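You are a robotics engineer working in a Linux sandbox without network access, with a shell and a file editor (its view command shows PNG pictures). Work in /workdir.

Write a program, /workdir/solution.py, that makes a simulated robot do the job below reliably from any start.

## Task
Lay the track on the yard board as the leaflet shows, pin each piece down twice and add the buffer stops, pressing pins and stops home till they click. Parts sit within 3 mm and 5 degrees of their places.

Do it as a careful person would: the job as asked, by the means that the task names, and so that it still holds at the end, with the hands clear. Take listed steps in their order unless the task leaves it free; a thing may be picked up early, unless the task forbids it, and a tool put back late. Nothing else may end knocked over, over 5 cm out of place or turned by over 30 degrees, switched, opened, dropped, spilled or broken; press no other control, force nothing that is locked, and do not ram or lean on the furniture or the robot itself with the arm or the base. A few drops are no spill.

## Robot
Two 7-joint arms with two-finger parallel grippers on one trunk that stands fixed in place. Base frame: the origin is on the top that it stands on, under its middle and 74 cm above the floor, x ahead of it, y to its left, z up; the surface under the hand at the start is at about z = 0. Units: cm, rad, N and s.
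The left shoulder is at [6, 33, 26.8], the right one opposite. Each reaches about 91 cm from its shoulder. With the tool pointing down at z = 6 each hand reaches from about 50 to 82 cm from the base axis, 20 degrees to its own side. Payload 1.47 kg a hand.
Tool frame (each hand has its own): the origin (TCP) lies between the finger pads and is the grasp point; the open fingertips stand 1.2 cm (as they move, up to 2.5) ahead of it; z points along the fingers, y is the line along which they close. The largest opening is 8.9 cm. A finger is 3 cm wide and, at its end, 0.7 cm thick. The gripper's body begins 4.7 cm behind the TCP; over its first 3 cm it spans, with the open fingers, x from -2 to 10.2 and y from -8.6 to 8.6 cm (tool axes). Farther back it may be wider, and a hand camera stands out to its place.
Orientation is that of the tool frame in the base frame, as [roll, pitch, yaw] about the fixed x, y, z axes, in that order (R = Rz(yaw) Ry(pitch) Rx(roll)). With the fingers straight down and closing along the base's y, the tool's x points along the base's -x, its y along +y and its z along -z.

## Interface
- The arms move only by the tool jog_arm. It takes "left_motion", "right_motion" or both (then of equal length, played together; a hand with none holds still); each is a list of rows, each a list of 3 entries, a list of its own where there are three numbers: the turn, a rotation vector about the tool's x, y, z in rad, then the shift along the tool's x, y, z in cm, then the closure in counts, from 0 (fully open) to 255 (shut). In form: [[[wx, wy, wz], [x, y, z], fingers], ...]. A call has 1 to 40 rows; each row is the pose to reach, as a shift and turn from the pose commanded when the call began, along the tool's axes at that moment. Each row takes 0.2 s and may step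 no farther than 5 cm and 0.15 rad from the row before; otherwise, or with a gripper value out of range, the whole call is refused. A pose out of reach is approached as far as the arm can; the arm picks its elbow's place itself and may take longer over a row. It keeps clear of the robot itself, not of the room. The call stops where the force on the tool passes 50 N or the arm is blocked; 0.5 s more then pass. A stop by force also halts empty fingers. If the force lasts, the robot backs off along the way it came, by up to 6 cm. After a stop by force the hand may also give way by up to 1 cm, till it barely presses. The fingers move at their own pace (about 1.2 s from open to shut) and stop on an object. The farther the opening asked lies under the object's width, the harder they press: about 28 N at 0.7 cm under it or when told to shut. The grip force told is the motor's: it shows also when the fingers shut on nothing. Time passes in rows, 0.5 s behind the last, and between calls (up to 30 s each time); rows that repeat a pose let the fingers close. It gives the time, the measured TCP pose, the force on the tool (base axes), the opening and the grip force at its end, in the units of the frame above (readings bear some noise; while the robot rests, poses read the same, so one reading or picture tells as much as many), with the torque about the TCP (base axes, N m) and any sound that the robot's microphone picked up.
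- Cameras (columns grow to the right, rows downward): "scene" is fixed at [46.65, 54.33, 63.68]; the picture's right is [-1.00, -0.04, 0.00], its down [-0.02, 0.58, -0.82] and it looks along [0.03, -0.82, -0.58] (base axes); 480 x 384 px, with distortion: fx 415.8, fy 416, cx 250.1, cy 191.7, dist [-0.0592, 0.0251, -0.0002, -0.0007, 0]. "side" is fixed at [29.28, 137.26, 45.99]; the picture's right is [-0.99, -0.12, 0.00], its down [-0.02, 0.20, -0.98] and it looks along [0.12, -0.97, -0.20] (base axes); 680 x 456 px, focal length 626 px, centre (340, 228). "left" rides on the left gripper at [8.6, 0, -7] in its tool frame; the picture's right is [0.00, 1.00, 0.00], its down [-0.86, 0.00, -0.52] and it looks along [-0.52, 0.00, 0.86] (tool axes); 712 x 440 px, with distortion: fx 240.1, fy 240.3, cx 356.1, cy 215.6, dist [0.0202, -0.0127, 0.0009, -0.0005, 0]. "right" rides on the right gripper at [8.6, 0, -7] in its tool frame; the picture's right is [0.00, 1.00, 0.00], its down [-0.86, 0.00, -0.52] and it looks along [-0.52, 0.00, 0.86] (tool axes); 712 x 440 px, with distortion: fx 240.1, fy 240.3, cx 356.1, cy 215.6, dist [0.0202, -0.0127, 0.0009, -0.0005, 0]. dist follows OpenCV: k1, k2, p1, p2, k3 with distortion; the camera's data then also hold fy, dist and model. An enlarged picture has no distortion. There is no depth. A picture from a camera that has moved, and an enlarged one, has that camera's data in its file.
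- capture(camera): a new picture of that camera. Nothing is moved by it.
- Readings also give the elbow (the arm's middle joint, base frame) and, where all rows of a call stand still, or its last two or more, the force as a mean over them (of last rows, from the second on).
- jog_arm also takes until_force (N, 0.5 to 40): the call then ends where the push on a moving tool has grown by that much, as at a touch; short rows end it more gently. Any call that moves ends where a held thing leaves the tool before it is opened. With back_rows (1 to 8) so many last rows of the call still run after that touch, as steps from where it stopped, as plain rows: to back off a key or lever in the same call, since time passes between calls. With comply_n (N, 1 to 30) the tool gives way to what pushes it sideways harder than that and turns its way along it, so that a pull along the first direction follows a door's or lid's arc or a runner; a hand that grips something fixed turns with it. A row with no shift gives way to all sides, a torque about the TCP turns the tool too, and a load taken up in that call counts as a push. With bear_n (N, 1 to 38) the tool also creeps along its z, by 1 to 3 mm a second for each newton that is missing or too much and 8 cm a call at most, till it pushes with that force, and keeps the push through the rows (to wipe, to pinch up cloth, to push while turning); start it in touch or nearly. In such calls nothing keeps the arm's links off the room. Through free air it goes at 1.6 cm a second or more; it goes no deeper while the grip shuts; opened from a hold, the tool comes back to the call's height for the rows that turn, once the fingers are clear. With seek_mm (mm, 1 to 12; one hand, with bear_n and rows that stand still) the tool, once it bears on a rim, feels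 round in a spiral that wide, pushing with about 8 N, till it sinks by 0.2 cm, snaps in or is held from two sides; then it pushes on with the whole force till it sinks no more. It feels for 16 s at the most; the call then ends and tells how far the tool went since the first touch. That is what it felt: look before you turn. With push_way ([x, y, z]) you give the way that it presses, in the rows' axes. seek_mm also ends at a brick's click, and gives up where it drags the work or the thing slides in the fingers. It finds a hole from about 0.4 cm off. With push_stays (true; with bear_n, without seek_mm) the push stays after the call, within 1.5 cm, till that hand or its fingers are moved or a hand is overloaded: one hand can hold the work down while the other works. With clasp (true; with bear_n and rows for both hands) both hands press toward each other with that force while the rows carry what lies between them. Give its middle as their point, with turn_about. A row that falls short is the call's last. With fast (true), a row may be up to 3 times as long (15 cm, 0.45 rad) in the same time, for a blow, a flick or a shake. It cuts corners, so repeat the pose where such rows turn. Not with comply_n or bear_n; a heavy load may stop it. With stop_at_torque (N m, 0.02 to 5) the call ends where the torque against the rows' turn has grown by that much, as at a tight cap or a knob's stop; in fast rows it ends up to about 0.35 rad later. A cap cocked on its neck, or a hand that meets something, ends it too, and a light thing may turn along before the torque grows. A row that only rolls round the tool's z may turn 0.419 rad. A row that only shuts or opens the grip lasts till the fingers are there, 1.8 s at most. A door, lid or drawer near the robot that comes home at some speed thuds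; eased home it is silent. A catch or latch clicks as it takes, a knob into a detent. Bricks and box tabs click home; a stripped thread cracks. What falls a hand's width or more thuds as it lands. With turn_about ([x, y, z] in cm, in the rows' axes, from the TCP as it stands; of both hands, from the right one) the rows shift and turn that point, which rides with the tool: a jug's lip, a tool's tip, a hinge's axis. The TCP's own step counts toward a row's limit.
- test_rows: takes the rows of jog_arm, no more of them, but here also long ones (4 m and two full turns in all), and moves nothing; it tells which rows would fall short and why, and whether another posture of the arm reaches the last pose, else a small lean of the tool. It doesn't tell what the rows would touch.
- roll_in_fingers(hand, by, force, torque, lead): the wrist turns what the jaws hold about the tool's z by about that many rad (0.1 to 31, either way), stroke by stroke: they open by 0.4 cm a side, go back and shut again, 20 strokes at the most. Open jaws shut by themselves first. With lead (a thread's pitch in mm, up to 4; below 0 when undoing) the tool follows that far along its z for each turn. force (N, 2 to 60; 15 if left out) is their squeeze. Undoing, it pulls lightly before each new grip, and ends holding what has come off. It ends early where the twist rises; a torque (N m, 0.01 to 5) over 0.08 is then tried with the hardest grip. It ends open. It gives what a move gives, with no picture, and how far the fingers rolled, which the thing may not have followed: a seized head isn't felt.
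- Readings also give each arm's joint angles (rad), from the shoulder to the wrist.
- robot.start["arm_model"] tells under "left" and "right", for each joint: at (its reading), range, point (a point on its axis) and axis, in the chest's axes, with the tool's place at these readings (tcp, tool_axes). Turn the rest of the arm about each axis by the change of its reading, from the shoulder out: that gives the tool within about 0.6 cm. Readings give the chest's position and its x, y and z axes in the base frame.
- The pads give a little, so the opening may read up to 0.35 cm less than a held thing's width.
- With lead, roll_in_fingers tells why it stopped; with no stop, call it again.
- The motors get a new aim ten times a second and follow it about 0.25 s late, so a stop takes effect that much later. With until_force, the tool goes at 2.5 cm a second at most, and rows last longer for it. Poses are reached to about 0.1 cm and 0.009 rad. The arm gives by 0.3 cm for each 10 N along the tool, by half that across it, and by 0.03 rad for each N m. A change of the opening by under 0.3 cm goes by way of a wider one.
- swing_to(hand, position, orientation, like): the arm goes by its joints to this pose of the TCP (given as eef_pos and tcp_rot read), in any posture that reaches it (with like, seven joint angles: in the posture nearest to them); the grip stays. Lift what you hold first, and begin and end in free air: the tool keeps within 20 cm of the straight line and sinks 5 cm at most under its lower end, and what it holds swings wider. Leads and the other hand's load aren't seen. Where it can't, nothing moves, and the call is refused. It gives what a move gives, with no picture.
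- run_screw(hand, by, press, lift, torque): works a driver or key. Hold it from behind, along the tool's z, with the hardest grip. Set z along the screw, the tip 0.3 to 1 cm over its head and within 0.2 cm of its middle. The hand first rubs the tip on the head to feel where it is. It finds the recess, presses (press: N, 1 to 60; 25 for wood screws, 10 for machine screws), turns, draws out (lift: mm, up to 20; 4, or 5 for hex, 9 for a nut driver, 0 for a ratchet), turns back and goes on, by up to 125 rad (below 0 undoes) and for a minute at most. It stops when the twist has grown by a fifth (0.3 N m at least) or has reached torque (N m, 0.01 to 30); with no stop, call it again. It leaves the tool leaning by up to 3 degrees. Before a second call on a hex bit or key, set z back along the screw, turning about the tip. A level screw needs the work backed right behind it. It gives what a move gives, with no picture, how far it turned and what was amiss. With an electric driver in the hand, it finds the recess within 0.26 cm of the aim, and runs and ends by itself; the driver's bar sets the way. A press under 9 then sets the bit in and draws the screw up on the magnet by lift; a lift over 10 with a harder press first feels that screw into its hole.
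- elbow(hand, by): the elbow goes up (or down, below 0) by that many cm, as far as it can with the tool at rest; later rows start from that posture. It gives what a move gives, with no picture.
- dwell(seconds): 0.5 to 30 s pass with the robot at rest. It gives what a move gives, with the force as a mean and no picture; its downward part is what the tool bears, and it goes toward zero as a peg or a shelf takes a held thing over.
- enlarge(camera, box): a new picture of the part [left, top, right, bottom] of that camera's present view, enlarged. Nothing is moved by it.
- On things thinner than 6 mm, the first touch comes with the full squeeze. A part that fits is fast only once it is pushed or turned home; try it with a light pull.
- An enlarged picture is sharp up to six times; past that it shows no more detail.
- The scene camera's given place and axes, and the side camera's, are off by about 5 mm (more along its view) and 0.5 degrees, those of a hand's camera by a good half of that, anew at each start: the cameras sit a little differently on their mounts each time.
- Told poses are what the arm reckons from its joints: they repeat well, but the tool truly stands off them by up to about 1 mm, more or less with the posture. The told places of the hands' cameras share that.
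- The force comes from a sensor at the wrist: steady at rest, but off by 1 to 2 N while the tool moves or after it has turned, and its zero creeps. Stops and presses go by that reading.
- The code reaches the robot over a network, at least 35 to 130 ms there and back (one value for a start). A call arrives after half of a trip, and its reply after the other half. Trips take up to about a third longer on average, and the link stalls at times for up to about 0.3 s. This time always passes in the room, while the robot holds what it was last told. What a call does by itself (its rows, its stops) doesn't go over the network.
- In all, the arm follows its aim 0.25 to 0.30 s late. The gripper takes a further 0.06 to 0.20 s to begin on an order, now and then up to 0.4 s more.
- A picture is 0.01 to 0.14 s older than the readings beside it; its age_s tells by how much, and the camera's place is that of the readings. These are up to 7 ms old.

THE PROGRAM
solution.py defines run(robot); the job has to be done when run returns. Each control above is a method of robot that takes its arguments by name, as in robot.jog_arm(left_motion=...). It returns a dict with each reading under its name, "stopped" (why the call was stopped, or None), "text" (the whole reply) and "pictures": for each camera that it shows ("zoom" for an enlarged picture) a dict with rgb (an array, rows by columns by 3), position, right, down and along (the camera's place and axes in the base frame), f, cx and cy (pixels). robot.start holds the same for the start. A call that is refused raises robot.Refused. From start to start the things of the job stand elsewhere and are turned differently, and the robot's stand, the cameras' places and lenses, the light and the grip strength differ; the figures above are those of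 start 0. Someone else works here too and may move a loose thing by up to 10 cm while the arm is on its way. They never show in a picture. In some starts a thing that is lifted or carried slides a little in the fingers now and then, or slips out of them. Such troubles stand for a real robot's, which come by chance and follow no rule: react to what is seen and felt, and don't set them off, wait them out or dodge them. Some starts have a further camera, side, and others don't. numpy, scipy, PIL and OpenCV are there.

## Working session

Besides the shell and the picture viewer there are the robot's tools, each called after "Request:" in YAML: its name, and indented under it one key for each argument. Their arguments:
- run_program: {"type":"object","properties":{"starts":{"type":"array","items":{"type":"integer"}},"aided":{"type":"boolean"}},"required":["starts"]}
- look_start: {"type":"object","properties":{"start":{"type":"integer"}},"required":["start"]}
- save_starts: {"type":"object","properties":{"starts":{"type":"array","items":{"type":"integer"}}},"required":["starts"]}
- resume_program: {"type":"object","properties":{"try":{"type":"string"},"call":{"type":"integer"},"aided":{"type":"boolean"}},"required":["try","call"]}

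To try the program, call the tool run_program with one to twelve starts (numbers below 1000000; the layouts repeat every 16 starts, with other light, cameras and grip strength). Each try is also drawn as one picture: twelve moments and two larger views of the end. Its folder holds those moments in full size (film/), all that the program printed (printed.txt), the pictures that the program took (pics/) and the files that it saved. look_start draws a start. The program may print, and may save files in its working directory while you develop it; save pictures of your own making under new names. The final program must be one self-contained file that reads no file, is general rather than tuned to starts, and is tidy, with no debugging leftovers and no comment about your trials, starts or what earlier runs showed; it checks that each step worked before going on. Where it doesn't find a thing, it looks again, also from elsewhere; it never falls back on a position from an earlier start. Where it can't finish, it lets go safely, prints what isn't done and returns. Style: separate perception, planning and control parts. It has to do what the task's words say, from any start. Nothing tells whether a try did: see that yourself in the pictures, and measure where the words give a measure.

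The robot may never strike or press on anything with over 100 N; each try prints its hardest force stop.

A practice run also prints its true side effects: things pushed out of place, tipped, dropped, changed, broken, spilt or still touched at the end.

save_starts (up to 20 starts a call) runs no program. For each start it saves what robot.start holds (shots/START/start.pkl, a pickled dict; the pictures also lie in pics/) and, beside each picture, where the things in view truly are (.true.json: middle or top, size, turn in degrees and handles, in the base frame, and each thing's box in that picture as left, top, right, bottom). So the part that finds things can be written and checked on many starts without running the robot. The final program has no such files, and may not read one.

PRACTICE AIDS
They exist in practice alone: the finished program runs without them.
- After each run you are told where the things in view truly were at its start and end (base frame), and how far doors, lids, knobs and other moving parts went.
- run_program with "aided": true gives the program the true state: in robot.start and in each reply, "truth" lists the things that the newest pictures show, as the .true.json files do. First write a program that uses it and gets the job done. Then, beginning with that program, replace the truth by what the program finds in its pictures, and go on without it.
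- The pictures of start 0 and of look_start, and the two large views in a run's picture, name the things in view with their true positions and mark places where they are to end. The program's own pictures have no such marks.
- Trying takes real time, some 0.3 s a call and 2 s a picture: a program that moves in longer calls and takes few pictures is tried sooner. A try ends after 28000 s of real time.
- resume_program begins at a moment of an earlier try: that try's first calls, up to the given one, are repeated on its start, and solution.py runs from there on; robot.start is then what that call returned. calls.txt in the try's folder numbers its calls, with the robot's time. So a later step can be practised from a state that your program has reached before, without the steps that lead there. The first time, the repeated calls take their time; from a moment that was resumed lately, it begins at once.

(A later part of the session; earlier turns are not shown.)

```bash
cd /workdir && cat src/c2_red.py src/c2_stop.py src/c3_track.py
```

```text
def redness(view):
    return view.rgb @ np.float32([1, -2, 1])


def red_mask(view, least=0.42):
    red, gray = (ndimage.gaussian_filter(image, 0.7) for image in (redness(view), view.gray))
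    return ndimage.binary_fill_holes(ndimage.binary_opening(red > least * gray + 7))


def red_or_pink_mask(view):
    """The red pixels, and the whole of any patch that glare has largely washed out."""
    red, pink = red_mask(view), red_mask(view, 0.2)
    labels, count = ndimage.label(pink)
    return red | (pink & (ndimage.mean(red, labels, np.arange(count + 1)) < 0.6)[labels])


def hull_of(view, solid, frame):
    """The corners of a convex solid's silhouette, and the outward normal of the side that follows each."""
    pixels = view.project(apply(frame, solid))
    hull = pixels[cv2.convexHull(pixels.astype(np.float32), returnPoints=False)[:, 0]]
    return hull, unit(np.roll(hull, -1, axis=0) - hull)[:, ::-1] * (1, -1)


def outside_by(view, pixels, solids, frame):
    """How far each pixel lies outside the silhouette of these convex solids, in cm."""
    distance = np.full(len(pixels), 1e3)
    for solid in solids:
        hull, normals = hull_of(view, solid, frame)
        distance = np.minimum(distance, (pixels @ normals.T - np.sum(hull * normals, axis=1)).max(axis=1))
    return distance / view.scale(frame[:3, 3])


def silhouette(view, solids, frame):
    mask = np.zeros((view.height, view.width), np.uint8)
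    for solid in solids:
        hull = hull_of(view, solid, frame)[0]
        hull -= 0.5 * unit(hull - hull.mean(axis=0))
        cv2.fillConvexPoly(mask, np.round(16 * np.clip(hull, -1e4, 1e4)).astype(np.int32), 1, shift=4)
    return mask.astype(bool)


class Outline:
    """The edge of a red patch in a view, less what borders on covered pixels or the picture's rim."""

    def __init__(self, view, mask, covered):
        self.view, self.mask, self.covered = view, mask, covered
        contours = cv2.findContours(mask.astype(np.uint8), cv2.RETR_EXTERNAL, cv2.CHAIN_APPROX_NONE)[0]
        pixels = np.vstack(contours)[:, 0].astype(float)
        pixels = pixels[::1 + len(pixels) // 200]
        smooth = cv2.GaussianBlur(mask.astype(np.float32), (0, 0), 2)
        inward = unit(np.stack([sample(slope, pixels) for slope in np.gradient(smooth)[::-1]], axis=-1))
        pixels += inward * rising_edges(redness(view), pixels, inward, 2)[0][:, None]
        near_cover = cv2.dilate(covered.astype(np.float32), np.ones((5, 5)))
        clear = view.holds(pixels, 3) & (sample(near_cover, pixels) == 0)
        self.pixels, self.clear_share = pixels[clear], clear.mean()
        inside = np.argwhere(mask)[:, ::-1]
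        self.area, self.middle = len(inside), inside.mean(axis=0)
        spreads, ways = np.linalg.eigh(np.cov(inside.T))
        self.long_way, self.slimness = ways[:, 1], np.sqrt(spreads[1] / max(spreads[0], 0.1))

    def misfit(self, solids, frame):
        return outside_by(self.view, self.pixels, solids, frame)

    def noise(self, frame):
        return 0.008 + 0.45 / self.view.scale(frame[:3, 3])

    def level_way(self, z):
        """The patch's long way, if it lay on that level."""
        first, second = self.view.on_level(np.array([self.middle, self.middle + 5 * self.long_way]), z)
        return unit(second - first)


def halves(mask):
    """A patch cut in two, across its length and along it."""
    inside = np.argwhere(mask)
    offsets = np.moveaxis(np.indices(mask.shape), 0, -1) - inside.mean(axis=0)
    return [mask & (side * offsets @ way > 0) for way in np.linalg.eigh(np.cov(inside.T))[1].T for side in (-1, 1)]


def red_patches(view, near):
    """Outlines that may be a pin's head or a stop's beam as far off as that point; big patches also count halved."""
    count, labels, stats, _ = cv2.connectedComponentsWithStats(red_or_pink_mask(view).astype(np.uint8))
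    covered, outlines = hidden_by_fingers(view), []
    for k in range(1, count):
        area = stats[k, cv2.CC_STAT_AREA] / view.scale(near) ** 2
        if 0.35 < area < 9 and stats[k, cv2.CC_STAT_AREA] > 12:
            mask = labels == k
            outlines += [Outline(view, part, covered | (mask & ~part))
                         for part in [mask] + (halves(mask) if area > 2.7 else [])]
    return [outline for outline in outlines if outline.clear_share > 0.2]


def tempered(errors):
    """Errors scaled down so that the far-off ones count little in a sum of squares."""
    return np.sign(errors) * np.sqrt(2 * np.log1p(errors ** 2 / 2))


def head_misfit(outline, pin):
    """The end face that shows may mirror the room and lose its red, so its whole rim counts as an edge."""
    misfit = outline.misfit(HEAD_SOLIDS, pin)
    facing = apply(inv(pin), outline.view.eye)[2]
    if abs(facing) < HEAD_HALF + 0.3:
        return misfit
    off_rim = outline.misfit([HEAD_FACE * (1, 1, np.sign(facing))], pin)
    return np.where((misfit < 0) & (np.abs(off_rim) < -0.5 * misfit), off_rim, misfit)


def fit_pin(outlines, guess, prior=lambda pin: []):
    """The pin's pose that explains the outlines best, and the cost per edge point."""
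    def placed(x):
        return guess @ nudge(np.r_[x, 0])

    def misfit(x):
        pin = placed(x)
        edges = np.concatenate([head_misfit(outline, pin) / outline.noise(guess) for outline in outlines])
        return np.r_[tempered(edges), prior(pin)]

    fit = least_squares(misfit, np.zeros(5), max_nfev=25, ftol=1e-3, x_scale=0.3)
    return placed(fit.x), fit.cost / len(fit.fun)


def needle_contrast(view, pin):
    """How strongly a thin line shows where this pin's needle would be."""
    centre, axis = pin[:3, 3], pin[:3, 2]
    across = unit(np.cross(axis, centre - view.eye))
    lengths, offsets = np.linspace(HEAD_HALF + 0.1, NEEDLE_END - 0.25, 30), np.arange(-10, 11) * 0.02
    pixels = view.project(centre + lengths[:, None, None] * axis + offsets[:, None] * across)
    strip = np.log(sample(view.gray, pixels) + 15).reshape(5, 6, -1).mean(axis=1)
    left, right = strip[:, 5:-5] - strip[:, :-10], strip[:, 5:-5] - strip[:, 10:]
    ridge = np.where(left * right > 0, np.minimum(np.abs(left), np.abs(right)), 0)
    return float(np.median(ridge, axis=0).max())


def flipped(pin):
    return pin @ turn(np.pi * EX)


def explain_as_pin(outlines, point):
    way = outlines[0].level_way(point[2])
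    pin, cost = None, np.inf
    for axis in (way, EZ, way + EZ, way - EZ):
        if cost > 0.35:
            pin, cost = min((pin, cost), fit_pin(outlines, pin_pose(point, axis)), key=lambda fit: fit[1])
    pin = max(pin, flipped(pin), key=lambda one: sum(needle_contrast(outline.view, one) for outline in outlines))
    return Part("pin", pin_pose(pin[:3, 3], pin[:3, 2])), cost


def stop_edges(view, stop):
    """Points on a stop's edges from dark to light, round its body and its ballast; their pixels and normals."""
    body = apply(stop, STOP_BODY)
    ring = body[cv2.convexHull(view.project(body).astype(np.float32), returnPoints=False)[:, 0]]
    sides = [(a, b, 1) for a, b in zip(ring, np.roll(ring, -1, axis=0))]
    if unit(view.eye - apply(stop, 2 * EZ)) @ stop[:3, 2] > 0.3:
        ballast = apply(stop, STOP_BALLAST)
        sides += [(a, b, 3) for a, b in zip(ballast, ballast[1:])]
    points, normals = [], []
    for a, b, density in sides:
        along = view.project(b) - view.project(a)
        count = int(2.5 * density * norm(along) / view.scale(a))
        points += list(np.linspace(a, b, count + 2)[1:-1])
        normals += [unit(along)[::-1] * (1, -1)] * count
    points, normals = np.array(points), np.array(normals)
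    pixels = view.project(points)
    clear = (outside_by(view, pixels, [BEAM], stop) > 0.15) & view.holds(pixels, 4)
    return points[clear], pixels[clear], normals[clear]


def stop_contrast(view, stop):
    _, pixels, normals = stop_edges(view, stop)
    step = normals * max(0.09 * view.scale(stop[:3, 3]), 1.2)
    dark, light = (np.log(sample(view.gray, pixels + side * step) + 10) for side in (-1, 2))
    return np.sum(np.minimum(light - dark, 0.6) - 0.15) / 25


def beam_misfit(outline, stop):
    """The beam's sides may not show red, and the body may hide a part of it."""
    misfits = [outline.misfit([BEAM], stop), outline.misfit([BEAM_TOP], stop)]
    if apply(inv(stop), outline.view.eye)[2] < 6:
        misfits.append(np.maximum(np.abs(outline.misfit([STOP_BODY], stop)), misfits[0]))
    return np.choose(np.argmin(np.abs(misfits), axis=0), misfits)


def fit_stop(outlines, guess, reach=0.0, prior=lambda stop: []):
    """The stop's pose by its beam's outlines and its other edges within reach, and the cost per edge point."""
    edges = []
    for outline in outlines if reach else []:
        view = outline.view
        points, pixels, normals = stop_edges(view, guess)
        pixel_reach = int(reach * view.scale(guess[:3, 3])) + 1
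        offsets, rises = rising_edges(np.log(view.gray + 10), pixels, normals, pixel_reach)
        good = (rises > 0.12) & (sample(np.float32(outline.covered), pixels) == 0)
        seen = pixels + offsets[:, None] * normals
        edges.append((outline, apply(inv(guess), points[good]), seen[good], normals[good]))

    def placed(x):
        return guess @ pose(BEAM_MIDDLE) @ nudge(x) @ pose(-BEAM_MIDDLE)

    def misfit(x):
        stop = placed(x)
        errors = [0.5 * beam_misfit(outline, stop) / outline.noise(guess) for outline in outlines]
        for outline, points, pixels, normals in edges:
            off = np.sum((outline.view.project(apply(stop, points)) - pixels) * normals, axis=1)
            errors.append(off / outline.view.scale(guess[:3, 3]) / outline.noise(guess))
        return np.r_[tempered(np.concatenate(errors)), x[4] / 0.1, prior(stop)]

    fit = least_squares(misfit, np.zeros(6), max_nfev=25, ftol=1e-3, x_scale=0.3)
    return placed(fit.x), fit.cost / len(fit.fun)


def explain_as_stop(outlines, point):
    guess = flat_pose(*point, bearing(outlines[0].level_way(point[2])) + np.pi / 2) @ pose(-BEAM_MIDDLE)
    beam = fit_stop(outlines, guess)[0] @ pose(BEAM_MIDDLE)
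    beam[:3, :3] = axes_from(EZ - beam[2, 1] * beam[:3, 1], np.cross(beam[:3, 1], EZ))
    guesses = [raised(beam @ turn(yaw * EZ) @ turn(roll * EY) @ pose(-BEAM_MIDDLE), lift)
               for yaw in (0, np.pi) for roll in compass(60) for lift in (-0.2, 0)]
    stop = max((one for one in guesses if apply(one, STOP_BODY)[:, 2].min() > -0.9), default=guess,
               key=lambda one: sum(stop_contrast(outline.view, one) for outline in outlines) + 0.15 * one[2, 2])
    stop, cost = fit_stop(outlines, fit_stop(outlines, stop, 0.2)[0], 0.08)
    if stop[2, 2] > np.cos(9 * DEG):
        stop, cost = fit_stop(outlines, stop, 0.08, lambda one: one[:2, 2] / 0.001)
    return Part("stop", stop), cost


def red_match(outline, part):
    """How well a part's red and a patch cover each other, from 0 to 1."""
    view = outline.view
    shape = silhouette(view, HEAD_SOLIDS if part.kind == "pin" else [BEAM], part.frame)
    both = np.sum(shape & outline.mask)
    if part.kind == "stop" and apply(inv(part.frame), view.eye)[2] > 6:
        shape &= silhouette(view, [BEAM_TOP], part.frame)
    elif part.kind == "stop":
        shape &= ~silhouette(view, [STOP_BODY], part.frame)
    uncovered = np.sum(shape & (outline.mask | ~outline.covered))
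    return min(np.sum(shape & outline.mask) / max(uncovered, 1), both / outline.area)


def find_red_parts(views, near):
    """The pins and stops that show in both views, and the places of red things that are neither."""
    guesses = []
    for outlines in itertools.product(*(red_patches(view, near) for view in views)):
        point, miss = triangulate(views, [outline.middle for outline in outlines])
        if miss < 0.25 and -0.3 < point[2] < 6.5 and min(outline.clear_share for outline in outlines) > 0.55:
            slim = np.mean([outline.slimness for outline in outlines]) > 3
            part, cost = (explain_as_stop if slim else explain_as_pin)(outlines, point)
            match = np.mean([red_match(outline, part) for outline in outlines])
            guesses.append((cost + 4 * (1 - match), part, outlines, point))
    parts, doubts, used = [], [], [np.zeros_like(view.gray, bool) for view in views]
    for cost, part, outlines, point in sorted(guesses, key=lambda guess: guess[0]):
        is_new = all(norm(part.middle - other.middle) > 0.9 for other in parts)
        if is_new and all(taken[outline.mask].mean() < 0.3 for taken, outline in zip(used, outlines)):
            used = [taken | outline.mask for taken, outline in zip(used, outlines)]
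            if cost < 2.6:
                parts.append(part)
            else:
                doubts.append(point)
    return parts, doubts


def stray_reds(view, near, known):
    """Rough places of the red patches that lie toward none of the known points, as one view alone tells them."""
    pixels = [outline.middle for outline in red_patches(view, near)]
    return [view.on_level(pixel, 1.2) for pixel in pixels
            if all(norm(np.cross(point - view.eye, view.rays(pixel))) > 2.2 for point in known)]


# What may show on a stop, and how much each counts.
DARK, GRAVEL, RED, EDGE = range(4)
EVIDENCE_WEIGHTS = np.float32([1, 1, 3, 1])


@functools.lru_cache
def stop_surface():
    """Points on a stop's faces and its body's edges: places, the normals on both sides, areas, and what shows there."""
    rows = []
    for solid, look in ((STOP_BODY, DARK), (STOP_PEG, DARK), (BEAM, RED)):
        size = solid[-1] - solid[0]
        counts = np.ceil(size / 0.4).astype(int)
        for outward in map(np.array, itertools.product((-1, 0, 1), repeat=3)):
            normals = np.diag(outward)[outward != 0]
            if len(normals) == 1 or (len(normals) == 2 and solid is STOP_BODY):
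                shown = EDGE if len(normals) == 2 else GRAVEL if solid is STOP_BODY and outward[2] > 0 else look
                area = (size / counts)[outward == 0].prod() * (0.8 if shown == EDGE else 1)
                for index in np.ndindex(*np.where(outward, 1, counts)):
                    share = np.where(outward, 0.5 + 0.51 * outward, np.add(index, 0.5) / counts)
                    rows.append((solid[0] + share * size, normals[[0, -1]], area, shown))
    return tuple(map(np.array, zip(*rows)))


def stop_evidence(view, near):
    """For each thing that shows on a stop, a picture that runs from -1 where it is not to 1 where it is."""
    scale, around = view.scale(near), near + 3.5 * np.array([heading(angle) for angle in compass(40)])
    shade = ndimage.gaussian_filter(view.gray, 1) / np.percentile(sample(view.gray, view.project(around)) + 1, 60)
    stripe = np.ones((2 * int(0.12 * scale) + 3,) * 2, np.uint8)
    red = cv2.morphologyEx(red_or_pink_mask(view).astype(np.uint8), cv2.MORPH_CLOSE, stripe) > 0
    steps = ndimage.maximum_filter(ndimage.morphological_gradient(np.log(shade + 0.1), 3), 3)
    layers = [np.where(red, -1, (limit - shade) / 0.12) for limit in (0.62, 0.85)] + [2 * red - 1, steps / 0.12 - 1]
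    return np.array([ndimage.gaussian_filter(np.float32(layer).clip(-1, 1), 0.08 * scale) for layer in layers])


def stop_scores(view, evidence, frames):
    """For each pose of a stop: how much the evidence speaks for it, and how much it could at most."""
    points, normals, areas, shown = stop_surface()
    axes, places = frames[:, :3, :3], frames[:, :3, 3]
    ways = unit(np.einsum("ni,nij->nj", view.eye - places, axes) - MIDDLES["stop"])
    first, second = ways @ normals[:, 0].T, ways @ normals[:, 1].T
    shares = np.where(shown == EDGE, np.hypot(first, second) * (first * second < 0), np.maximum(first, 0))
    frame, point = np.nonzero(shares)
    for solid in (STOP_BODY, BEAM):
        low, high = ((bound - points[point]) / (ways[frame] + 1e-9) for bound in solid[[0, -1]])
        free = np.minimum(low, high).max(axis=1).clip(0) > np.maximum(low, high).min(axis=1)
        frame, point = frame[free], point[free]
    pixels = view.project(np.einsum("nij,nj->ni", axes[frame], points[point]) + places[frame])
    columns, rows = np.clip(np.round(pixels), 0, (view.width - 1, view.height - 1)).astype(int).T
    weights = shares[frame, point] * (areas * EVIDENCE_WEIGHTS[shown])[point]
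    return np.array([np.bincount(frame, weights * value, len(frames))
                     for value in (evidence[shown[point], rows, columns], 1)])


def red_overhang(view, red, stop):
    """How far outside the beam each pixel lies, of the red patches that touch it."""
    labels = ndimage.label(red)[0]
    touching = red & np.isin(labels, labels[silhouette(view, [BEAM], stop)])
    return outside_by(view, np.argwhere(touching)[:, ::-1], [BEAM], stop)


def find_fallen_stop(views, point):
    """The stop that lies anyhow with its beam at about that point, or None."""
    def seen(frames):
        return sum(stop_scores(view, evidence, frames) for view, evidence in zip(views, evidences))

    def scores(frames):
        lowest = (frames[:, 2, :3] @ np.vstack([STOP_BODY, STOP_PEG, BEAM]).T + frames[:, 2, 3:]).min(axis=1)
        off_rest = np.arccos((-frames[:, 2, :3] @ STOP_RESTS.T).max(axis=1).clip(-1, 1))
        return seen(frames)[0] + 10 * np.minimum(lowest + 0.2, 0) - 8 * off_rest

    def poses(places, axes, pivot):
        return np.array([pose(place - one @ pivot, one) for place, one in zip(places, axes)])

    evidences, random = [stop_evidence(view, point) for view in views], np.random.default_rng(0)
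    resting = [rot(yaw * EZ) @ axes_from(-down, EX + EY).T for down in STOP_RESTS for yaw in compass(30)] * 8
    frames = poses(point + random.normal(0, 0.3, (len(resting), 3)), resting, BEAM_MIDDLE)
    for keep, spread in zip((60, 40, 30, 20, 12, 8, 6, 4, 3, 1), np.geomspace(0.3, 0.04, 10)):
        frames = frames[np.argsort(-scores(frames))[:keep]]
        shifts, turns = random.normal(0, spread, (2, 800 // keep, 3)) * (np.arange(800 // keep) > 0)[:, None]
        tries = frames[:, None] @ poses(MIDDLES["stop"] + shifts, rot(0.4 * turns), MIDDLES["stop"])
        frames = tries[np.arange(keep), scores(tries.reshape(-1, 4, 4)).reshape(keep, -1).argmax(axis=1)]
    overhang = np.concatenate([red_overhang(view, evidence[RED] > 0, frames[0])
                               for view, evidence in zip(views, evidences)])
    is_stop = np.divide(*seen(frames))[0] > 0.36 and np.sum(overhang < 0.1) > 0.85 * len(overhang)
    return Part("stop", frames[0]) if is_stop else None


def is_fallen(part):
    return part.kind == "stop" and part.frame[2, 2] < np.cos(9 * DEG)


def with_fallen_stops(views, parts, doubts):
    """The parts and the unclear places, once whatever may be a fallen stop has been matched by its whole shape."""
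    points = [apply(part.frame, BEAM_MIDDLE) for part in parts if is_fallen(part)] + doubts
    parts, doubts = [part for part in parts if not is_fallen(part)], []
    for point in points:
        if all(part.kind != "stop" or distance_to(part.boxes(), point) > 0.7 for part in parts):
            stop = find_fallen_stop(views, point) if len(doubts) < 3 else None
            if stop:
                parts = [part for part in parts if part.kind in ROADS or distance_to(stop.boxes(), part.middle) > 0.3]
                parts.append(stop)
            else:
                doubts.append(point)
    return parts, doubts


def disc(radius, cell, inner=-1.0):
    reach = int(np.ceil(radius / cell)) + 1
    distance = np.hypot(*np.mgrid[-reach:reach + 1, -reach:reach + 1]) * cell
    weights = np.clip((radius - distance) / cell + 0.5, 0, 1) * np.clip((distance - inner) / cell + 0.5, 0, 1)
    return np.float32(weights / weights.sum())


def ring_scores(blue, cell):
    """High where a white ring on a dark ground is centred."""
    ring = np.min([cv2.filter2D(blue, -1, part) for part in quarters(disc(0.25, cell, 0.1))], axis=0)
    ground = cv2.filter2D(blue, -1, disc(0.56, cell, 0.38))
    return (ring - ground) / (ring + ground + 40)


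def quarters(kernel):
    half = len(kernel) // 2
    y, x = np.mgrid[-half:half + 1, -half:half + 1]
    parts = [kernel * (x * np.cos(a) + y * np.sin(a) >= 0.6 * np.hypot(x, y)) for a in np.arange(8) * 45 * DEG]
    return [np.float32(part / part.sum()) for part in parts]


def find_ring(view, guess, reach):
    """The middle of the white ring near the guess, on its level, or None."""
    cell = 0.03
    blue, places = patch(view, view.rgb[..., 2], guess, reach + 0.6, cell)
    place, score = peak_place(np.where(norm(places - guess) < reach, ring_scores(blue, cell), -1), places)
    if score < 0.15:
        return None
    sharp = cv2.filter2D(blue, -1, disc(0.27, cell, 0.1)) - cv2.filter2D(blue, -1, disc(0.36, cell, 0.27))
    return peak_place(np.where(norm(places - place) < 0.12, sharp, -255), places)[0]


def flat_fit(model, seen, z):
    """The level pose at height z that lays the model's points on the seen ones."""
    a, b = (np.asarray(points)[:, :2] @ (1, 1j) for points in (model, seen))
    spin = np.exp(1j * np.angle(np.sum((b - b.mean()) * np.conj(a - a.mean()))))
    origin = b.mean() - spin * a.mean()
    return flat_pose(origin.real, origin.imag, z, np.angle(spin))


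def ring_candidates(view, centre, radius):
    cell = max(0.06, 0.8 / view.scale(centre))
    blue, places = patch(view, view.rgb[..., 2], centre * LEVEL + 2.4 * EZ, radius, cell)
    scores = ring_scores(blue, cell)
    peaks = places[(scores == ndimage.maximum_filter(scores, int(1 / cell))) & (scores > 0.13)]
    return view.project(peaks[in_sight(view, peaks, 3)])


def find_rings(views, centre, radius):
    rings = []
    for pixels in itertools.product(*(ring_candidates(view, centre, radius) for view in views)):
        point, miss = triangulate(views, pixels)
        if miss < 0.3 and 0.2 < point[2] < 5.5:
            seen = [find_ring(view, point, 0.3) for view in views]
            if all(place is not None for place in seen):
                rings.append(triangulate(views, [view.project(place) for view, place in zip(views, seen)])[0])
    return rings


def rail_contrast(view, frame, bend, shares):
    """How much brighter than their surroundings the rails of that road show."""
    offsets = np.arange(-14, 15) * 0.025
    points = np.array([[road(bend, shares, side + offset) for offset in offsets] for side in (-0.86, 0.86)])
    strips = np.log(sample(view.gray, view.project(apply(frame, points + TRACK_HEIGHT * EZ))) + 10)
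    ridges = strips[:, 10:-10] - np.maximum(strips[:, :-20], strips[:, 20:])
    return float(np.clip(ridges, -0.3, 0.6).mean(axis=(0, 2)).max())


def sleeper_squareness(view, frames, bend):
    """For each frame: near 1 if the sleepers show straight across that road, as when it leans like the piece."""
    offsets = np.outer((-1, 1), (0.12, 0.35, 0.55, 1.2, 1.35)).ravel()
    points = np.array([road(bend, np.linspace(0.03, 0.97, 160), offset) for offset in offsets]) + SLEEPER_HEIGHT * EZ
    pixels = view.project(np.array([apply(frame, points) for frame in frames]))
    edges = np.diff(np.log((sample(view.rgb[..., 0], pixels) + 10) / (sample(view.rgb[..., 2], pixels) + 10)))
    return edges.mean(axis=1).var(axis=1) / (edges.var(axis=(1, 2)) + 1e-9)


def piece_pose(views, kind, rings):
    """The pose of a piece whose rings are at these two places."""
    def between(first, second):
        along = unit(second - first)
        return pose((first + second) / 2, axes_from(EZ - along[2] * along, along))

    seen, model = between(*rings), inv(between(*rings_of(kind)))
    frames = [seen @ turn(lean * DEG * EX) @ model for lean in range(-51, 52, 3)]
    return frames[sum(sleeper_squareness(view, frames, ROADS[kind][0]) for view in views).argmax()]


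def find_pieces(views, centre, radius):
    """The track pieces whose rings both show within that radius, told apart by their rails."""
    def rails(frame, bend, start):
        return np.mean([rail_contrast(view, frame, bend, np.linspace(start, 0.97, 80)) for view in views])

    guesses = []
    for rings in itertools.permutations(find_rings(views, centre, radius), 2):
        for kind, bends in ROADS.items():
            if abs(norm(rings[1] - rings[0]) - norm(np.diff(rings_of(kind), axis=0)[0])) < 0.3:
                frame = piece_pose(views, kind, rings)
                main = rails(frame, bends[0], 0.03)
                branch = sum(rails(frame, bend, 0.65) - 0.5 * main for bend in bends[1:])
                if main + branch > 0.36:
                    guesses.append((main + branch, Part(kind, frame), np.array(rings)))
    pieces, used = [], np.full((1, 3), np.inf)
    for _, piece, rings in sorted(guesses, key=lambda guess: -guess[0]):
        if norm(rings[:, None] - used).min() > 1:
            pieces.append(piece)
            used = np.vstack([used, rings])
    return pieces
```

```bash
cd /workdir && cat src/c4_board.py src/c5_scene.py src/d0_kin.py
```

```text
def best_match(evidence, places, marks, blanks, yaws):
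    """The level pose at which the evidence is high on the marks and low on the blanks, and its score."""
    cell = norm(places[0, 1] - places[0, 0])
    points = np.vstack([marks, blanks])
    weights = np.r_[np.full(len(marks), 1 / len(marks)), np.full(len(blanks), -1 / len(blanks))]
    reach = int(norm(points[:, :2]).max() / cell) + 3
    best = None, -np.inf
    for yaw in yaws:
        template = np.zeros((2 * reach + 1,) * 2, np.float32)
        columns, rows = np.round(apply(turn(yaw * EZ), points)[:, :2].T / cell).astype(int) + reach
        np.add.at(template, (rows, columns), weights)
        scores = cv2.filter2D(np.float32(evidence), -1, template, borderType=cv2.BORDER_CONSTANT)
        place, score = peak_place(scores, places)
        if score > best[1]:
            best = flat_pose(place[0], place[1], 0, yaw), score
    return best


def grid_points(half, step):
    x, y = np.meshgrid(*[np.linspace(-size, size, int(2 * size / step) + 1) for size in half])
    return np.column_stack([x.ravel(), y.ravel(), np.zeros(x.size)])


def board_pattern():
    """Points on the dark shoulders that line the roads, and points on the board's bare wood."""
    def lines(offset):
        return np.vstack([apply(place, road(bend, np.linspace(0, 1, 60), offset)) * LEVEL
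                          for kind, place in LAYOUT for bend in ROADS[kind]])

    def away_from(points, others, gap):
        return points[norm(points[:, None] - others).min(axis=1) > gap]

    shoulders = away_from(np.vstack([lines(2.05), lines(-2.05)]), lines(0), 2.0)
    return shoulders, away_from(grid_points(BOARD_HALF - (3.5, 1), 0.45), shoulders, 0.9)


def match_board(view, centre, radius, cell, yaws):
    """The board's likeliest pose by the pattern of its shoulders, and a score that is near 1 for a full match."""
    gray, places = patch(view, view.gray, centre * LEVEL + (BOARD_TOP + 0.1) * EZ, radius, cell)
    shade = np.log(gray + 10)
    width = int(0.9 / cell) * 2 + 1
    lines = cv2.morphologyEx(shade, cv2.MORPH_BLACKHAT, cv2.getStructuringElement(cv2.MORPH_ELLIPSE, (width, width)))
    evidence = np.minimum(lines / 0.4, 1) * in_sight(view, places, 2)
    return best_match(ndimage.gaussian_filter(evidence, 0.6), places, *board_pattern(), yaws)


def fit_holes(views, guess, holes):
    """The level pose near the guess at which these holes show in the views, or None; and how often one showed."""
    pairs = [(hole, find_hole(view, apply(guess, hole), 0.7))
             for view in views for hole in holes[in_sight(view, apply(guess, holes))]]
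    pairs = [pair for pair in pairs if pair[1] is not None]
    while len(pairs) >= 9:
        holes, seen = map(np.array, zip(*pairs))
        frame = flat_fit(holes, seen, 0)
        errors = norm(apply(frame, holes) - seen)
        if errors.max() < 0.2:
            return frame, len(pairs)
        del pairs[errors.argmax()]
    return None, 0


def find_board(views, guess):
    """The board's exact pose from views that show most of it, or None."""
    yaws = bearing(guess[:3, 0]) + np.arange(-8, 8.1, 0.5) * DEG
    rough = max((match_board(view, guess[:3, 3], 40, 0.2, yaws) for view in views), key=lambda match: match[1])[0]
    return fit_holes(views, rough, HOLES)[0]


def find_cork(views, centre, radius, bench):
    """The frame of the tray with the cork block, by the block's orange top and its holes, or None."""
    evidence = []
    for view in views:
        warmth, places = patch(view, np.log((view.rgb[..., 0] + 5) / (view.rgb[..., 1] + 5)),
                               centre * LEVEL + CORK_TOP * EZ, radius + 10, 0.2)
        evidence.append(np.where(warmth < 0.7, np.maximum(warmth, 0), 0) * in_sight(view, places))
    around = grid_points(CORK_HALF + 1, 0.25)
    inside = np.all(np.abs(around[:, :2]) < CORK_HALF, axis=1)
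    rim = inside & np.any(np.abs(around[:, :2]) > CORK_HALF - 1.5, axis=1)
    yaws = bearing(bench[:3, 0]) + np.arange(-45, 46, 2) * DEG
    rough = best_match(np.min(evidence, axis=0), places, around[rim], around[~inside], yaws)[0]
    fits = [fit_holes(views, rough @ pose(shift * EX), CORK_HOLES) for shift in np.arange(-4, 5) * 0.925]
    tray, count = max(fits, key=lambda fit: fit[1])
    return tray if count > 12 and all(in_sight(view, apply(tray, CORK_HOLES), 6).all() for view in views) else None


def bench_frame(views, board):
    """The board's frame, turned if need be so that y points away from the side where the loose red parts lie."""
    lead = 0
    for view in views:
        if 10 < view.eye[2]:
            rows, columns = np.nonzero(red_mask(view))
            x, y, _ = apply(inv(board), view.on_level(np.column_stack([columns, rows]), 1.2)).T
            lead += np.sum(np.sign(y)[(np.abs(x) < 50) & (np.abs(y) > 9) & (np.abs(y) < 30)])
    return board if lead < 0 else board @ turn(np.pi * EZ)


def shows(view, part, least=0.5, screens=()):
    """Whether the view shows the part in that pose, as far as the fingers and the screens (boxes) let it."""
    if part.kind in ROADS:
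        rings = apply(part.frame, rings_of(part.kind))
        return all(find_ring(view, ring, 0.45) is not None for ring in rings[in_sight(view, rings, 12)])
    if is_fallen(part):
        score, most = stop_scores(view, stop_evidence(view, part.middle), part.frame[None])[:, 0]
        return score > 0.4 * least * most
    if part.kind == "pin":
        points = apply(part.frame, turned_solid([(z, 0.38) for z in np.linspace(-0.75, 0.75, 7)]))
    else:
        points = apply(part.frame, BEAM_MIDDLE + grid_points((0.2, 1.5), 0.1) + 0.2 * EZ)
    lines = points[:, None] + np.linspace(0.6, 4, 18)[:, None] * unit(view.eye - part.middle)
    points = points[in_sight(view, points, 2) & (distance_to(screens, lines).min(axis=1) > 0.1)]
    return len(points) < 12 or sample(np.float32(red_mask(view, 0.12)), view.project(points)).mean() >= least


def pin_slide(view, pin):
    """How far the lower rim of a pin between the fingers shows from where it should, in cm."""
    toward_eye = unit(np.cross(np.cross(pin[:3, 2], view.eye - pin[:3, 3]), pin[:3, 2]))
    rim = apply(pin, 0.82 * EZ) + HEAD_RADIUS * toward_eye
    sideways = np.cross(pin[:3, 2], toward_eye)
    steps = np.arange(-60, 121) * 0.01
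    line = rim + np.outer(steps, np.cross(unit(view.eye - rim), sideways))
    pixels = view.project(line + np.linspace(-0.2, 0.2, 9)[:, None, None] * sideways)
    red = sample(np.float32(red_mask(view)), pixels).mean(axis=0) > 0.4
    return steps[np.cumsum(red - 0.4).argmax()]


def find_held_pin(views, guess):
    """The pose of a pin that the other hand holds out, near the guess."""
    outlines = [max(red_patches(view, guess.middle), key=lambda outline: red_match(outline, guess), default=None)
                for view in views]
    if None not in outlines:
        pin = Part("pin", fit_pin(outlines, guess.frame)[0])
        near = norm(pin.middle - guess.middle) < 1.2 and angle_between(pin.frame[:3, 2], guess.frame[:3, 2]) < 15 * DEG
        if near and min(red_match(outline, pin) for outline in outlines) > 0.6:
            return pin
    raise Trouble("the pin does not sit well in the fingers")


def find_held_piece(views, guess):
    """The pose of a piece held level, from a view of each ring: the near one places it, the far one turns it."""
    rings = apply(guess.frame, rings_of(guess.kind))
    seen = [find_ring(view, ring, 1.1) for view, ring in zip(views, rings)]
    if any(place is None for place in seen):
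        raise Trouble(f"the {guess.kind} has slid in the fingers")
    near, far = np.argsort(norm(rings - views[0].eye))
    seen[far] = seen[near] + unit(seen[far] - seen[near]) * norm(rings[1] - rings[0])
    return guess.moved(flat_fit(rings, seen, 0))


def ring_error(piece, goal):
    """How far the piece's rings are from their places; heights are seen less well and count half."""
    rings, places = (apply(part.frame, rings_of(goal.kind)) for part in (piece, goal))
    orders = (1, -1) if goal.kind == "straight" else (1,)
    return min(norm((rings[::order] - places) * (1, 1, 0.5)).max() for order in orders)


def find_in_both(views, finder, guess):
    """A mark near the guess, where the rays to it from both views meet, or None."""
    seen = [finder(view, guess, 0.8) for view in views]
    if any(place is None for place in seen) or norm(seen[0] - seen[1]) > 0.25:
        return None
    return triangulate(views, [view.project(place) for view, place in zip(views, seen)])[0]


def settled(part):
    """The part set level on the nearest of the kit's surfaces, if it was seen nearly so."""
    def nearest(height, levels, within):
        level = min(levels, key=lambda level: abs(level - height))
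        return level if abs(level - height) < within else height

    frame, levels = part.frame.copy(), (0, TRAY_TOP, BOARD_TOP, CORK_TOP)
    if part.kind == "pin":
        if abs(frame[2, 2]) < 0.1:
            frame = pin_pose(frame[:3, 3], frame[:3, 2] * LEVEL)
            frame[2, 3] = nearest(frame[2, 3] - HEAD_RADIUS, levels, 0.25) + HEAD_RADIUS
        elif abs(frame[2, 2]) > np.cos(4 * DEG):
            frame = pin_pose(frame[:3, 3], frame[2, 2] * EZ)
    elif frame[2, 2] > np.cos(1.5 * DEG):
        height = nearest(part.middle[2] - MIDDLES[part.kind][2], (0, TRAY_TOP, BATTEN_TOP, BOARD_TOP), 0.3)
        frame = flat_pose(*frame[:2, 3], height, bearing(frame[:3, 0]))
    return Part(part.kind, frame)


def among(part, others):
    return any(other.kind == part.kind and norm(other.middle - part.middle) < 1 for other in others)


class Scene:
    """What is known of the things on the table."""

    def __init__(self):
        self.board, self.bench, self.tray = None, None, None
        self.loose, self.doubts, self.beds = [], [], []
        self.done, self.measured = [], {}

    def open_steps(self):
        return [step for step in STEPS if step not in self.done]

    def small_parts(self):
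        """The loose pins and stops, but for pins that stick in the cork."""
        return [part for part in self.loose if part.kind not in ROADS and not self.in_cork(part)]

    def note_beds(self):
        """Take the place of the tray of straights and curves from the pieces that lie on it."""
        pieces = [part for part in self.loose if part.kind in ("straight", "curve")]
        self.beds = [flat_pose(*part.middle[:2], 0, bearing(apply(part.frame, rings_of(part.kind)[1]) - part.middle))
                     for part in pieces if abs(part.frame[2, 3] - BATTEN_TOP) < 0.4]

    def goal(self, step):
        """The part of that step in its place: as measured from close by, or else by the board's pose."""
        return step.moved(self.measured.get(step, self.board))

    def fixtures(self):
        boxes = [Box(self.board, (*-BOARD_HALF, 0), (*BOARD_HALF, BOARD_TOP))]
        boxes += [Box(bed, low, high) for bed in self.beds for low, high in BED_BLOCKS]
        return boxes + [Box(self.tray, low, high) for low, high in TRAY_BLOCKS if self.tray is not None]

    def boxes(self, without=None):
        parts = [part for part in self.loose if part is not without] + [self.goal(step) for step in self.done]
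        return self.fixtures() + [box for part in parts for box in part.boxes()]

    def is_pinned(self, piece):
        return any(pin in self.done for pin in pins_of(piece))

    def forget(self, part):
        self.loose = [other for other in self.loose if other is not part]

    def loosen(self, hand_place):
        """Count the pins and stops under a hand at that place as standing loose in their holes."""
        for step in [step for step in self.done if step not in PIECES and hand_place[2] < 12]:
            if norm((self.goal(step).middle - hand_place)[:2]) < 7.5:
                self.done.remove(step)
                self.loose.append(self.goal(step))

    def standing_in(self, goal):
        """The loose pin or stop that stands in that place already, if there is one."""
        axes, within = ([2], 25 * DEG) if goal.kind == "pin" else ([0, 2], 8 * DEG)
        return next((part for part in self.small_parts()
                     if part.kind == goal.kind and norm((part.middle - goal.middle)[:2]) < 0.4
                     and all(angle_between(part.frame[:3, k], goal.frame[:3, k]) < within for k in axes)), None)

    def follow(self, expected, seen):
        """The loose board creeps as it is pressed: move it as little as brings a mark on it to where that was seen."""
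        arm, error = (expected - self.board[:3, 3]) * LEVEL, (seen - expected) * LEVEL
        spin = np.cross(arm, error) / (arm @ arm + BOARD_HALF @ BOARD_HALF / 3)
        change = pose(expected + error) @ turn(spin) @ pose(-expected)
        self.board = change @ self.board
        self.measured = {step: change @ board for step, board in self.measured.items()}

    def on_table(self, point):
        """Whether the point lies between the table's edge and the leaflet."""
        return -31 < apply(inv(self.bench), point)[1] < 10.5

    def in_cork(self, part):
        """Whether it is a pin that stands at the height of the cork and near it, for the tray may have shifted."""
        def over(frame, half):
            return frame is not None and np.all(np.abs(apply(inv(frame), part.middle)[:2]) < half)

        upright = part.kind == "pin" and abs(part.frame[2, 2]) > 0.9 and part.middle[2] > CORK_TOP
        return upright and over(self.tray, CORK_HALF + 4) and not over(self.board, BOARD_HALF)

    def needle_sorted(self, part):
        """An upright pin points down only over a hole, and no needle reaches under the table."""
        if part.kind != "pin":
            return part
        if abs(part.frame[2, 2]) > 0.9:
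            over_hole = self.in_cork(part) or norm((apply(self.board, HOLES) - part.middle)[:, :2]).min() < 1
            wrong = over_hole == (part.frame[2, 2] > 0)
        else:
            wrong = apply(part.frame, NEEDLE_END * EZ)[2] < -0.4
        return Part("pin", pin_pose(part.middle, -part.frame[:3, 2])) if wrong else part

    def update(self, views, centre, radius):
        """Take in what two views show round that centre, and return the loose parts seen there."""
        def covered(part):
            size = {"pin": 1.1, "stop": 2.0}.get(part.kind, 0.8)
            middles = apply(part.frame, rings_of(part.kind)) if part.kind in ROADS else [part.middle]
            points = np.array([middle + size * heading(angle) for middle in middles for angle in compass(6)])
            return (norm(part.middle - centre) < 1.25 * radius and (part.kind not in ROADS or radius > 8)
                    and all(in_sight(view, points, 2).all() for view in views))

        seen, doubts = find_red_parts(views, centre)
        if radius > 8:
            seen += find_pieces(views, centre, radius + 8)
        if radius > 12:
            tray = find_cork(views, centre, radius, self.bench)
            self.tray = self.tray if tray is None else tray
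        for step in list(self.done):
            goal = self.goal(step)
            is_fast = self.is_pinned(step) if step in PIECES else among(goal, seen)
            if covered(goal) and not is_fast and not any(shows(view, goal) for view in views):
                self.done.remove(step)
        fitted = [self.goal(step) for step in self.done]
        unseen = [part for part in self.loose if not covered(part)]
        for view in views:
            known = doubts + [part.middle for part in fitted + unseen + seen if part.kind not in ROADS]
            doubts += [point for point in stray_reds(view, centre, known) if self.on_table(point)]
        doubts = [point for point in doubts if covered(Part("pin", pose(point)))
                  and all(norm(point - part.middle) > 1.6 for part in fitted)]
        seen = [part for part in seen if covered(part) and not among(part, fitted)]
        if count_kinds(fitted + unseen + seen)["stop"] < len(STOPS) or any(map(is_fallen, seen)):
            seen, doubts = with_fallen_stops(views, seen, doubts)
        seen = [settled(self.needle_sorted(part)) for part in seen if not among(part, fitted)]
        self.loose = [part for part in unseen if not among(part, seen)] + seen
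        self.doubts = [point for point in self.doubts if norm(point - centre) > 0.8 * radius] + doubts
        return seen


# ======================================================================================
# Planning
# ======================================================================================

class ArmModel:
    """Forward and inverse kinematics of one arm, for many postures at once."""

    def __init__(self, start, side):
        model = start["arm_model"][side]
        chest = pose(start["chest position"], np.array(start["chest axes"]).T)
        self.side = side
        self.zero = np.array(model["at"])
        self.low, self.high = np.array(model["range"]).T
        self.points = apply(chest, model["point"])
        self.axes = unit(np.array(model["axis"]) @ chest[:3, :3].T)
        tool_axes = Rotation.from_euler("xyz", start[side + "_tcp_rot"]).as_matrix()
        self.tool = pose(start[side + "_eef_pos"], tool_axes)
        self.skews = np.array([np.cross(np.eye(3), axis) for axis in self.axes])
        self.shoulder = self.points[0]

    def forward(self, postures):
        """Tool poses, and each joint's point and axis, for an array of postures."""
        change = np.atleast_2d(postures) - self.zero
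        count = len(change)
        R, t = np.tile(np.eye(3), (count, 1, 1)), np.zeros((count, 3))
        points, axes = np.empty((count, 7, 3)), np.empty((count, 7, 3))
        for j, skew in enumerate(self.skews):
            points[:, j] = R @ self.points[j] + t
            axes[:, j] = R @ self.axes[j]
            angle = change[:, j, None, None]
            R = R @ (np.eye(3) + np.sin(angle) * skew + (1 - np.cos(angle)) * (skew @ skew))
            t = points[:, j] - R @ self.points[j]
        tools = np.tile(np.eye(4), (count, 1, 1))
        tools[:, :3, :3] = R @ self.tool[:3, :3]
        tools[:, :3, 3] = R @ self.tool[:3, 3] + t
        return tools, points, axes

    def jacobian(self, postures):
        """Tool poses and Jacobians; lengths count in units of 30 cm so that they weigh like angles."""
        tools, points, axes = self.forward(postures)
        linear = np.cross(axes, tools[:, None, :3, 3] - points) / 30
        return tools, np.concatenate([linear, axes], axis=2).transpose(0, 2, 1)

    def solve(self, targets, seeds, rounds=40):
        """Postures for the target poses, each found from its seed, and which of them get there."""
        q = np.array(seeds, float)
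        targets = np.broadcast_to(targets, (len(q), 4, 4))
        busy = np.arange(len(q))
        for _ in range(rounds):
            tools, J = self.jacobian(q[busy])
            error = np.hstack([(targets[busy, :3, 3] - tools[:, :3, 3]) / 30,
                               rotvec(targets[busy, :3, :3] @ tools[:, :3, :3].transpose(0, 2, 1))])
            far = norm(error) > 1e-3
            busy, J, error = busy[far], J[far], error[far]
            if not len(busy):
                break
            Jt = J.transpose(0, 2, 1)
            step = (Jt @ np.linalg.solve(J @ Jt + 0.002 * np.eye(6), error[..., None]))[..., 0]
            step *= np.minimum(1, 0.5 / np.maximum(np.abs(step).max(axis=1, keepdims=True), 1e-9))
            moved = q[busy] + step
            moved[:, 6] = (moved[:, 6] + np.pi) % (2 * np.pi) - np.pi
            moved[:, :6] = np.clip(moved[:, :6], self.low[:6], self.high[:6])
            q[busy] = moved
        reached = self.margin(q) >= 0
        reached[busy] = False
        return q, reached

    def seeds(self, target):
        """Postures from which to search: elbow upright or leaning either way, wrist plain or turned."""
        wrist = backed(target, 24)[:3, 3]
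        sense = np.sign(self.axes[0][2])
        facing = bearing(np.cross(self.axes[1], EZ))
        swivel = self.zero[0] + sense * (bearing(wrist - self.shoulder) - facing)
        swivel = (swivel + np.pi) % (2 * np.pi) - np.pi
        return np.array([[swivel - lean, -0.2, lean, 2.0, twist, 1.3, 0.0]
                         for lean, twist in ((0, 0), (0, -1.3), (0, 1.3), (-0.7, 0), (0.7, 0), (-1.3, 0), (1.3, 0))])

    def margin(self, postures):
        return np.minimum(postures - self.low, self.high - postures).min(axis=-1)

    def pressing_way(self, posture):
        """Where to aim, for each cm down, so that the yielding joints push straight down and not aside."""
        linear = self.jacobian(posture)[1][0, :3]
        give = linear @ linear[2]
        return -np.r_[np.clip(0.6 * give[:2] / give[2], -0.5, 0.5), 1]

    def dexterity(self, postures):
        return np.linalg.svd(self.jacobian(postures)[1], compute_uv=False)[:, -1]
```

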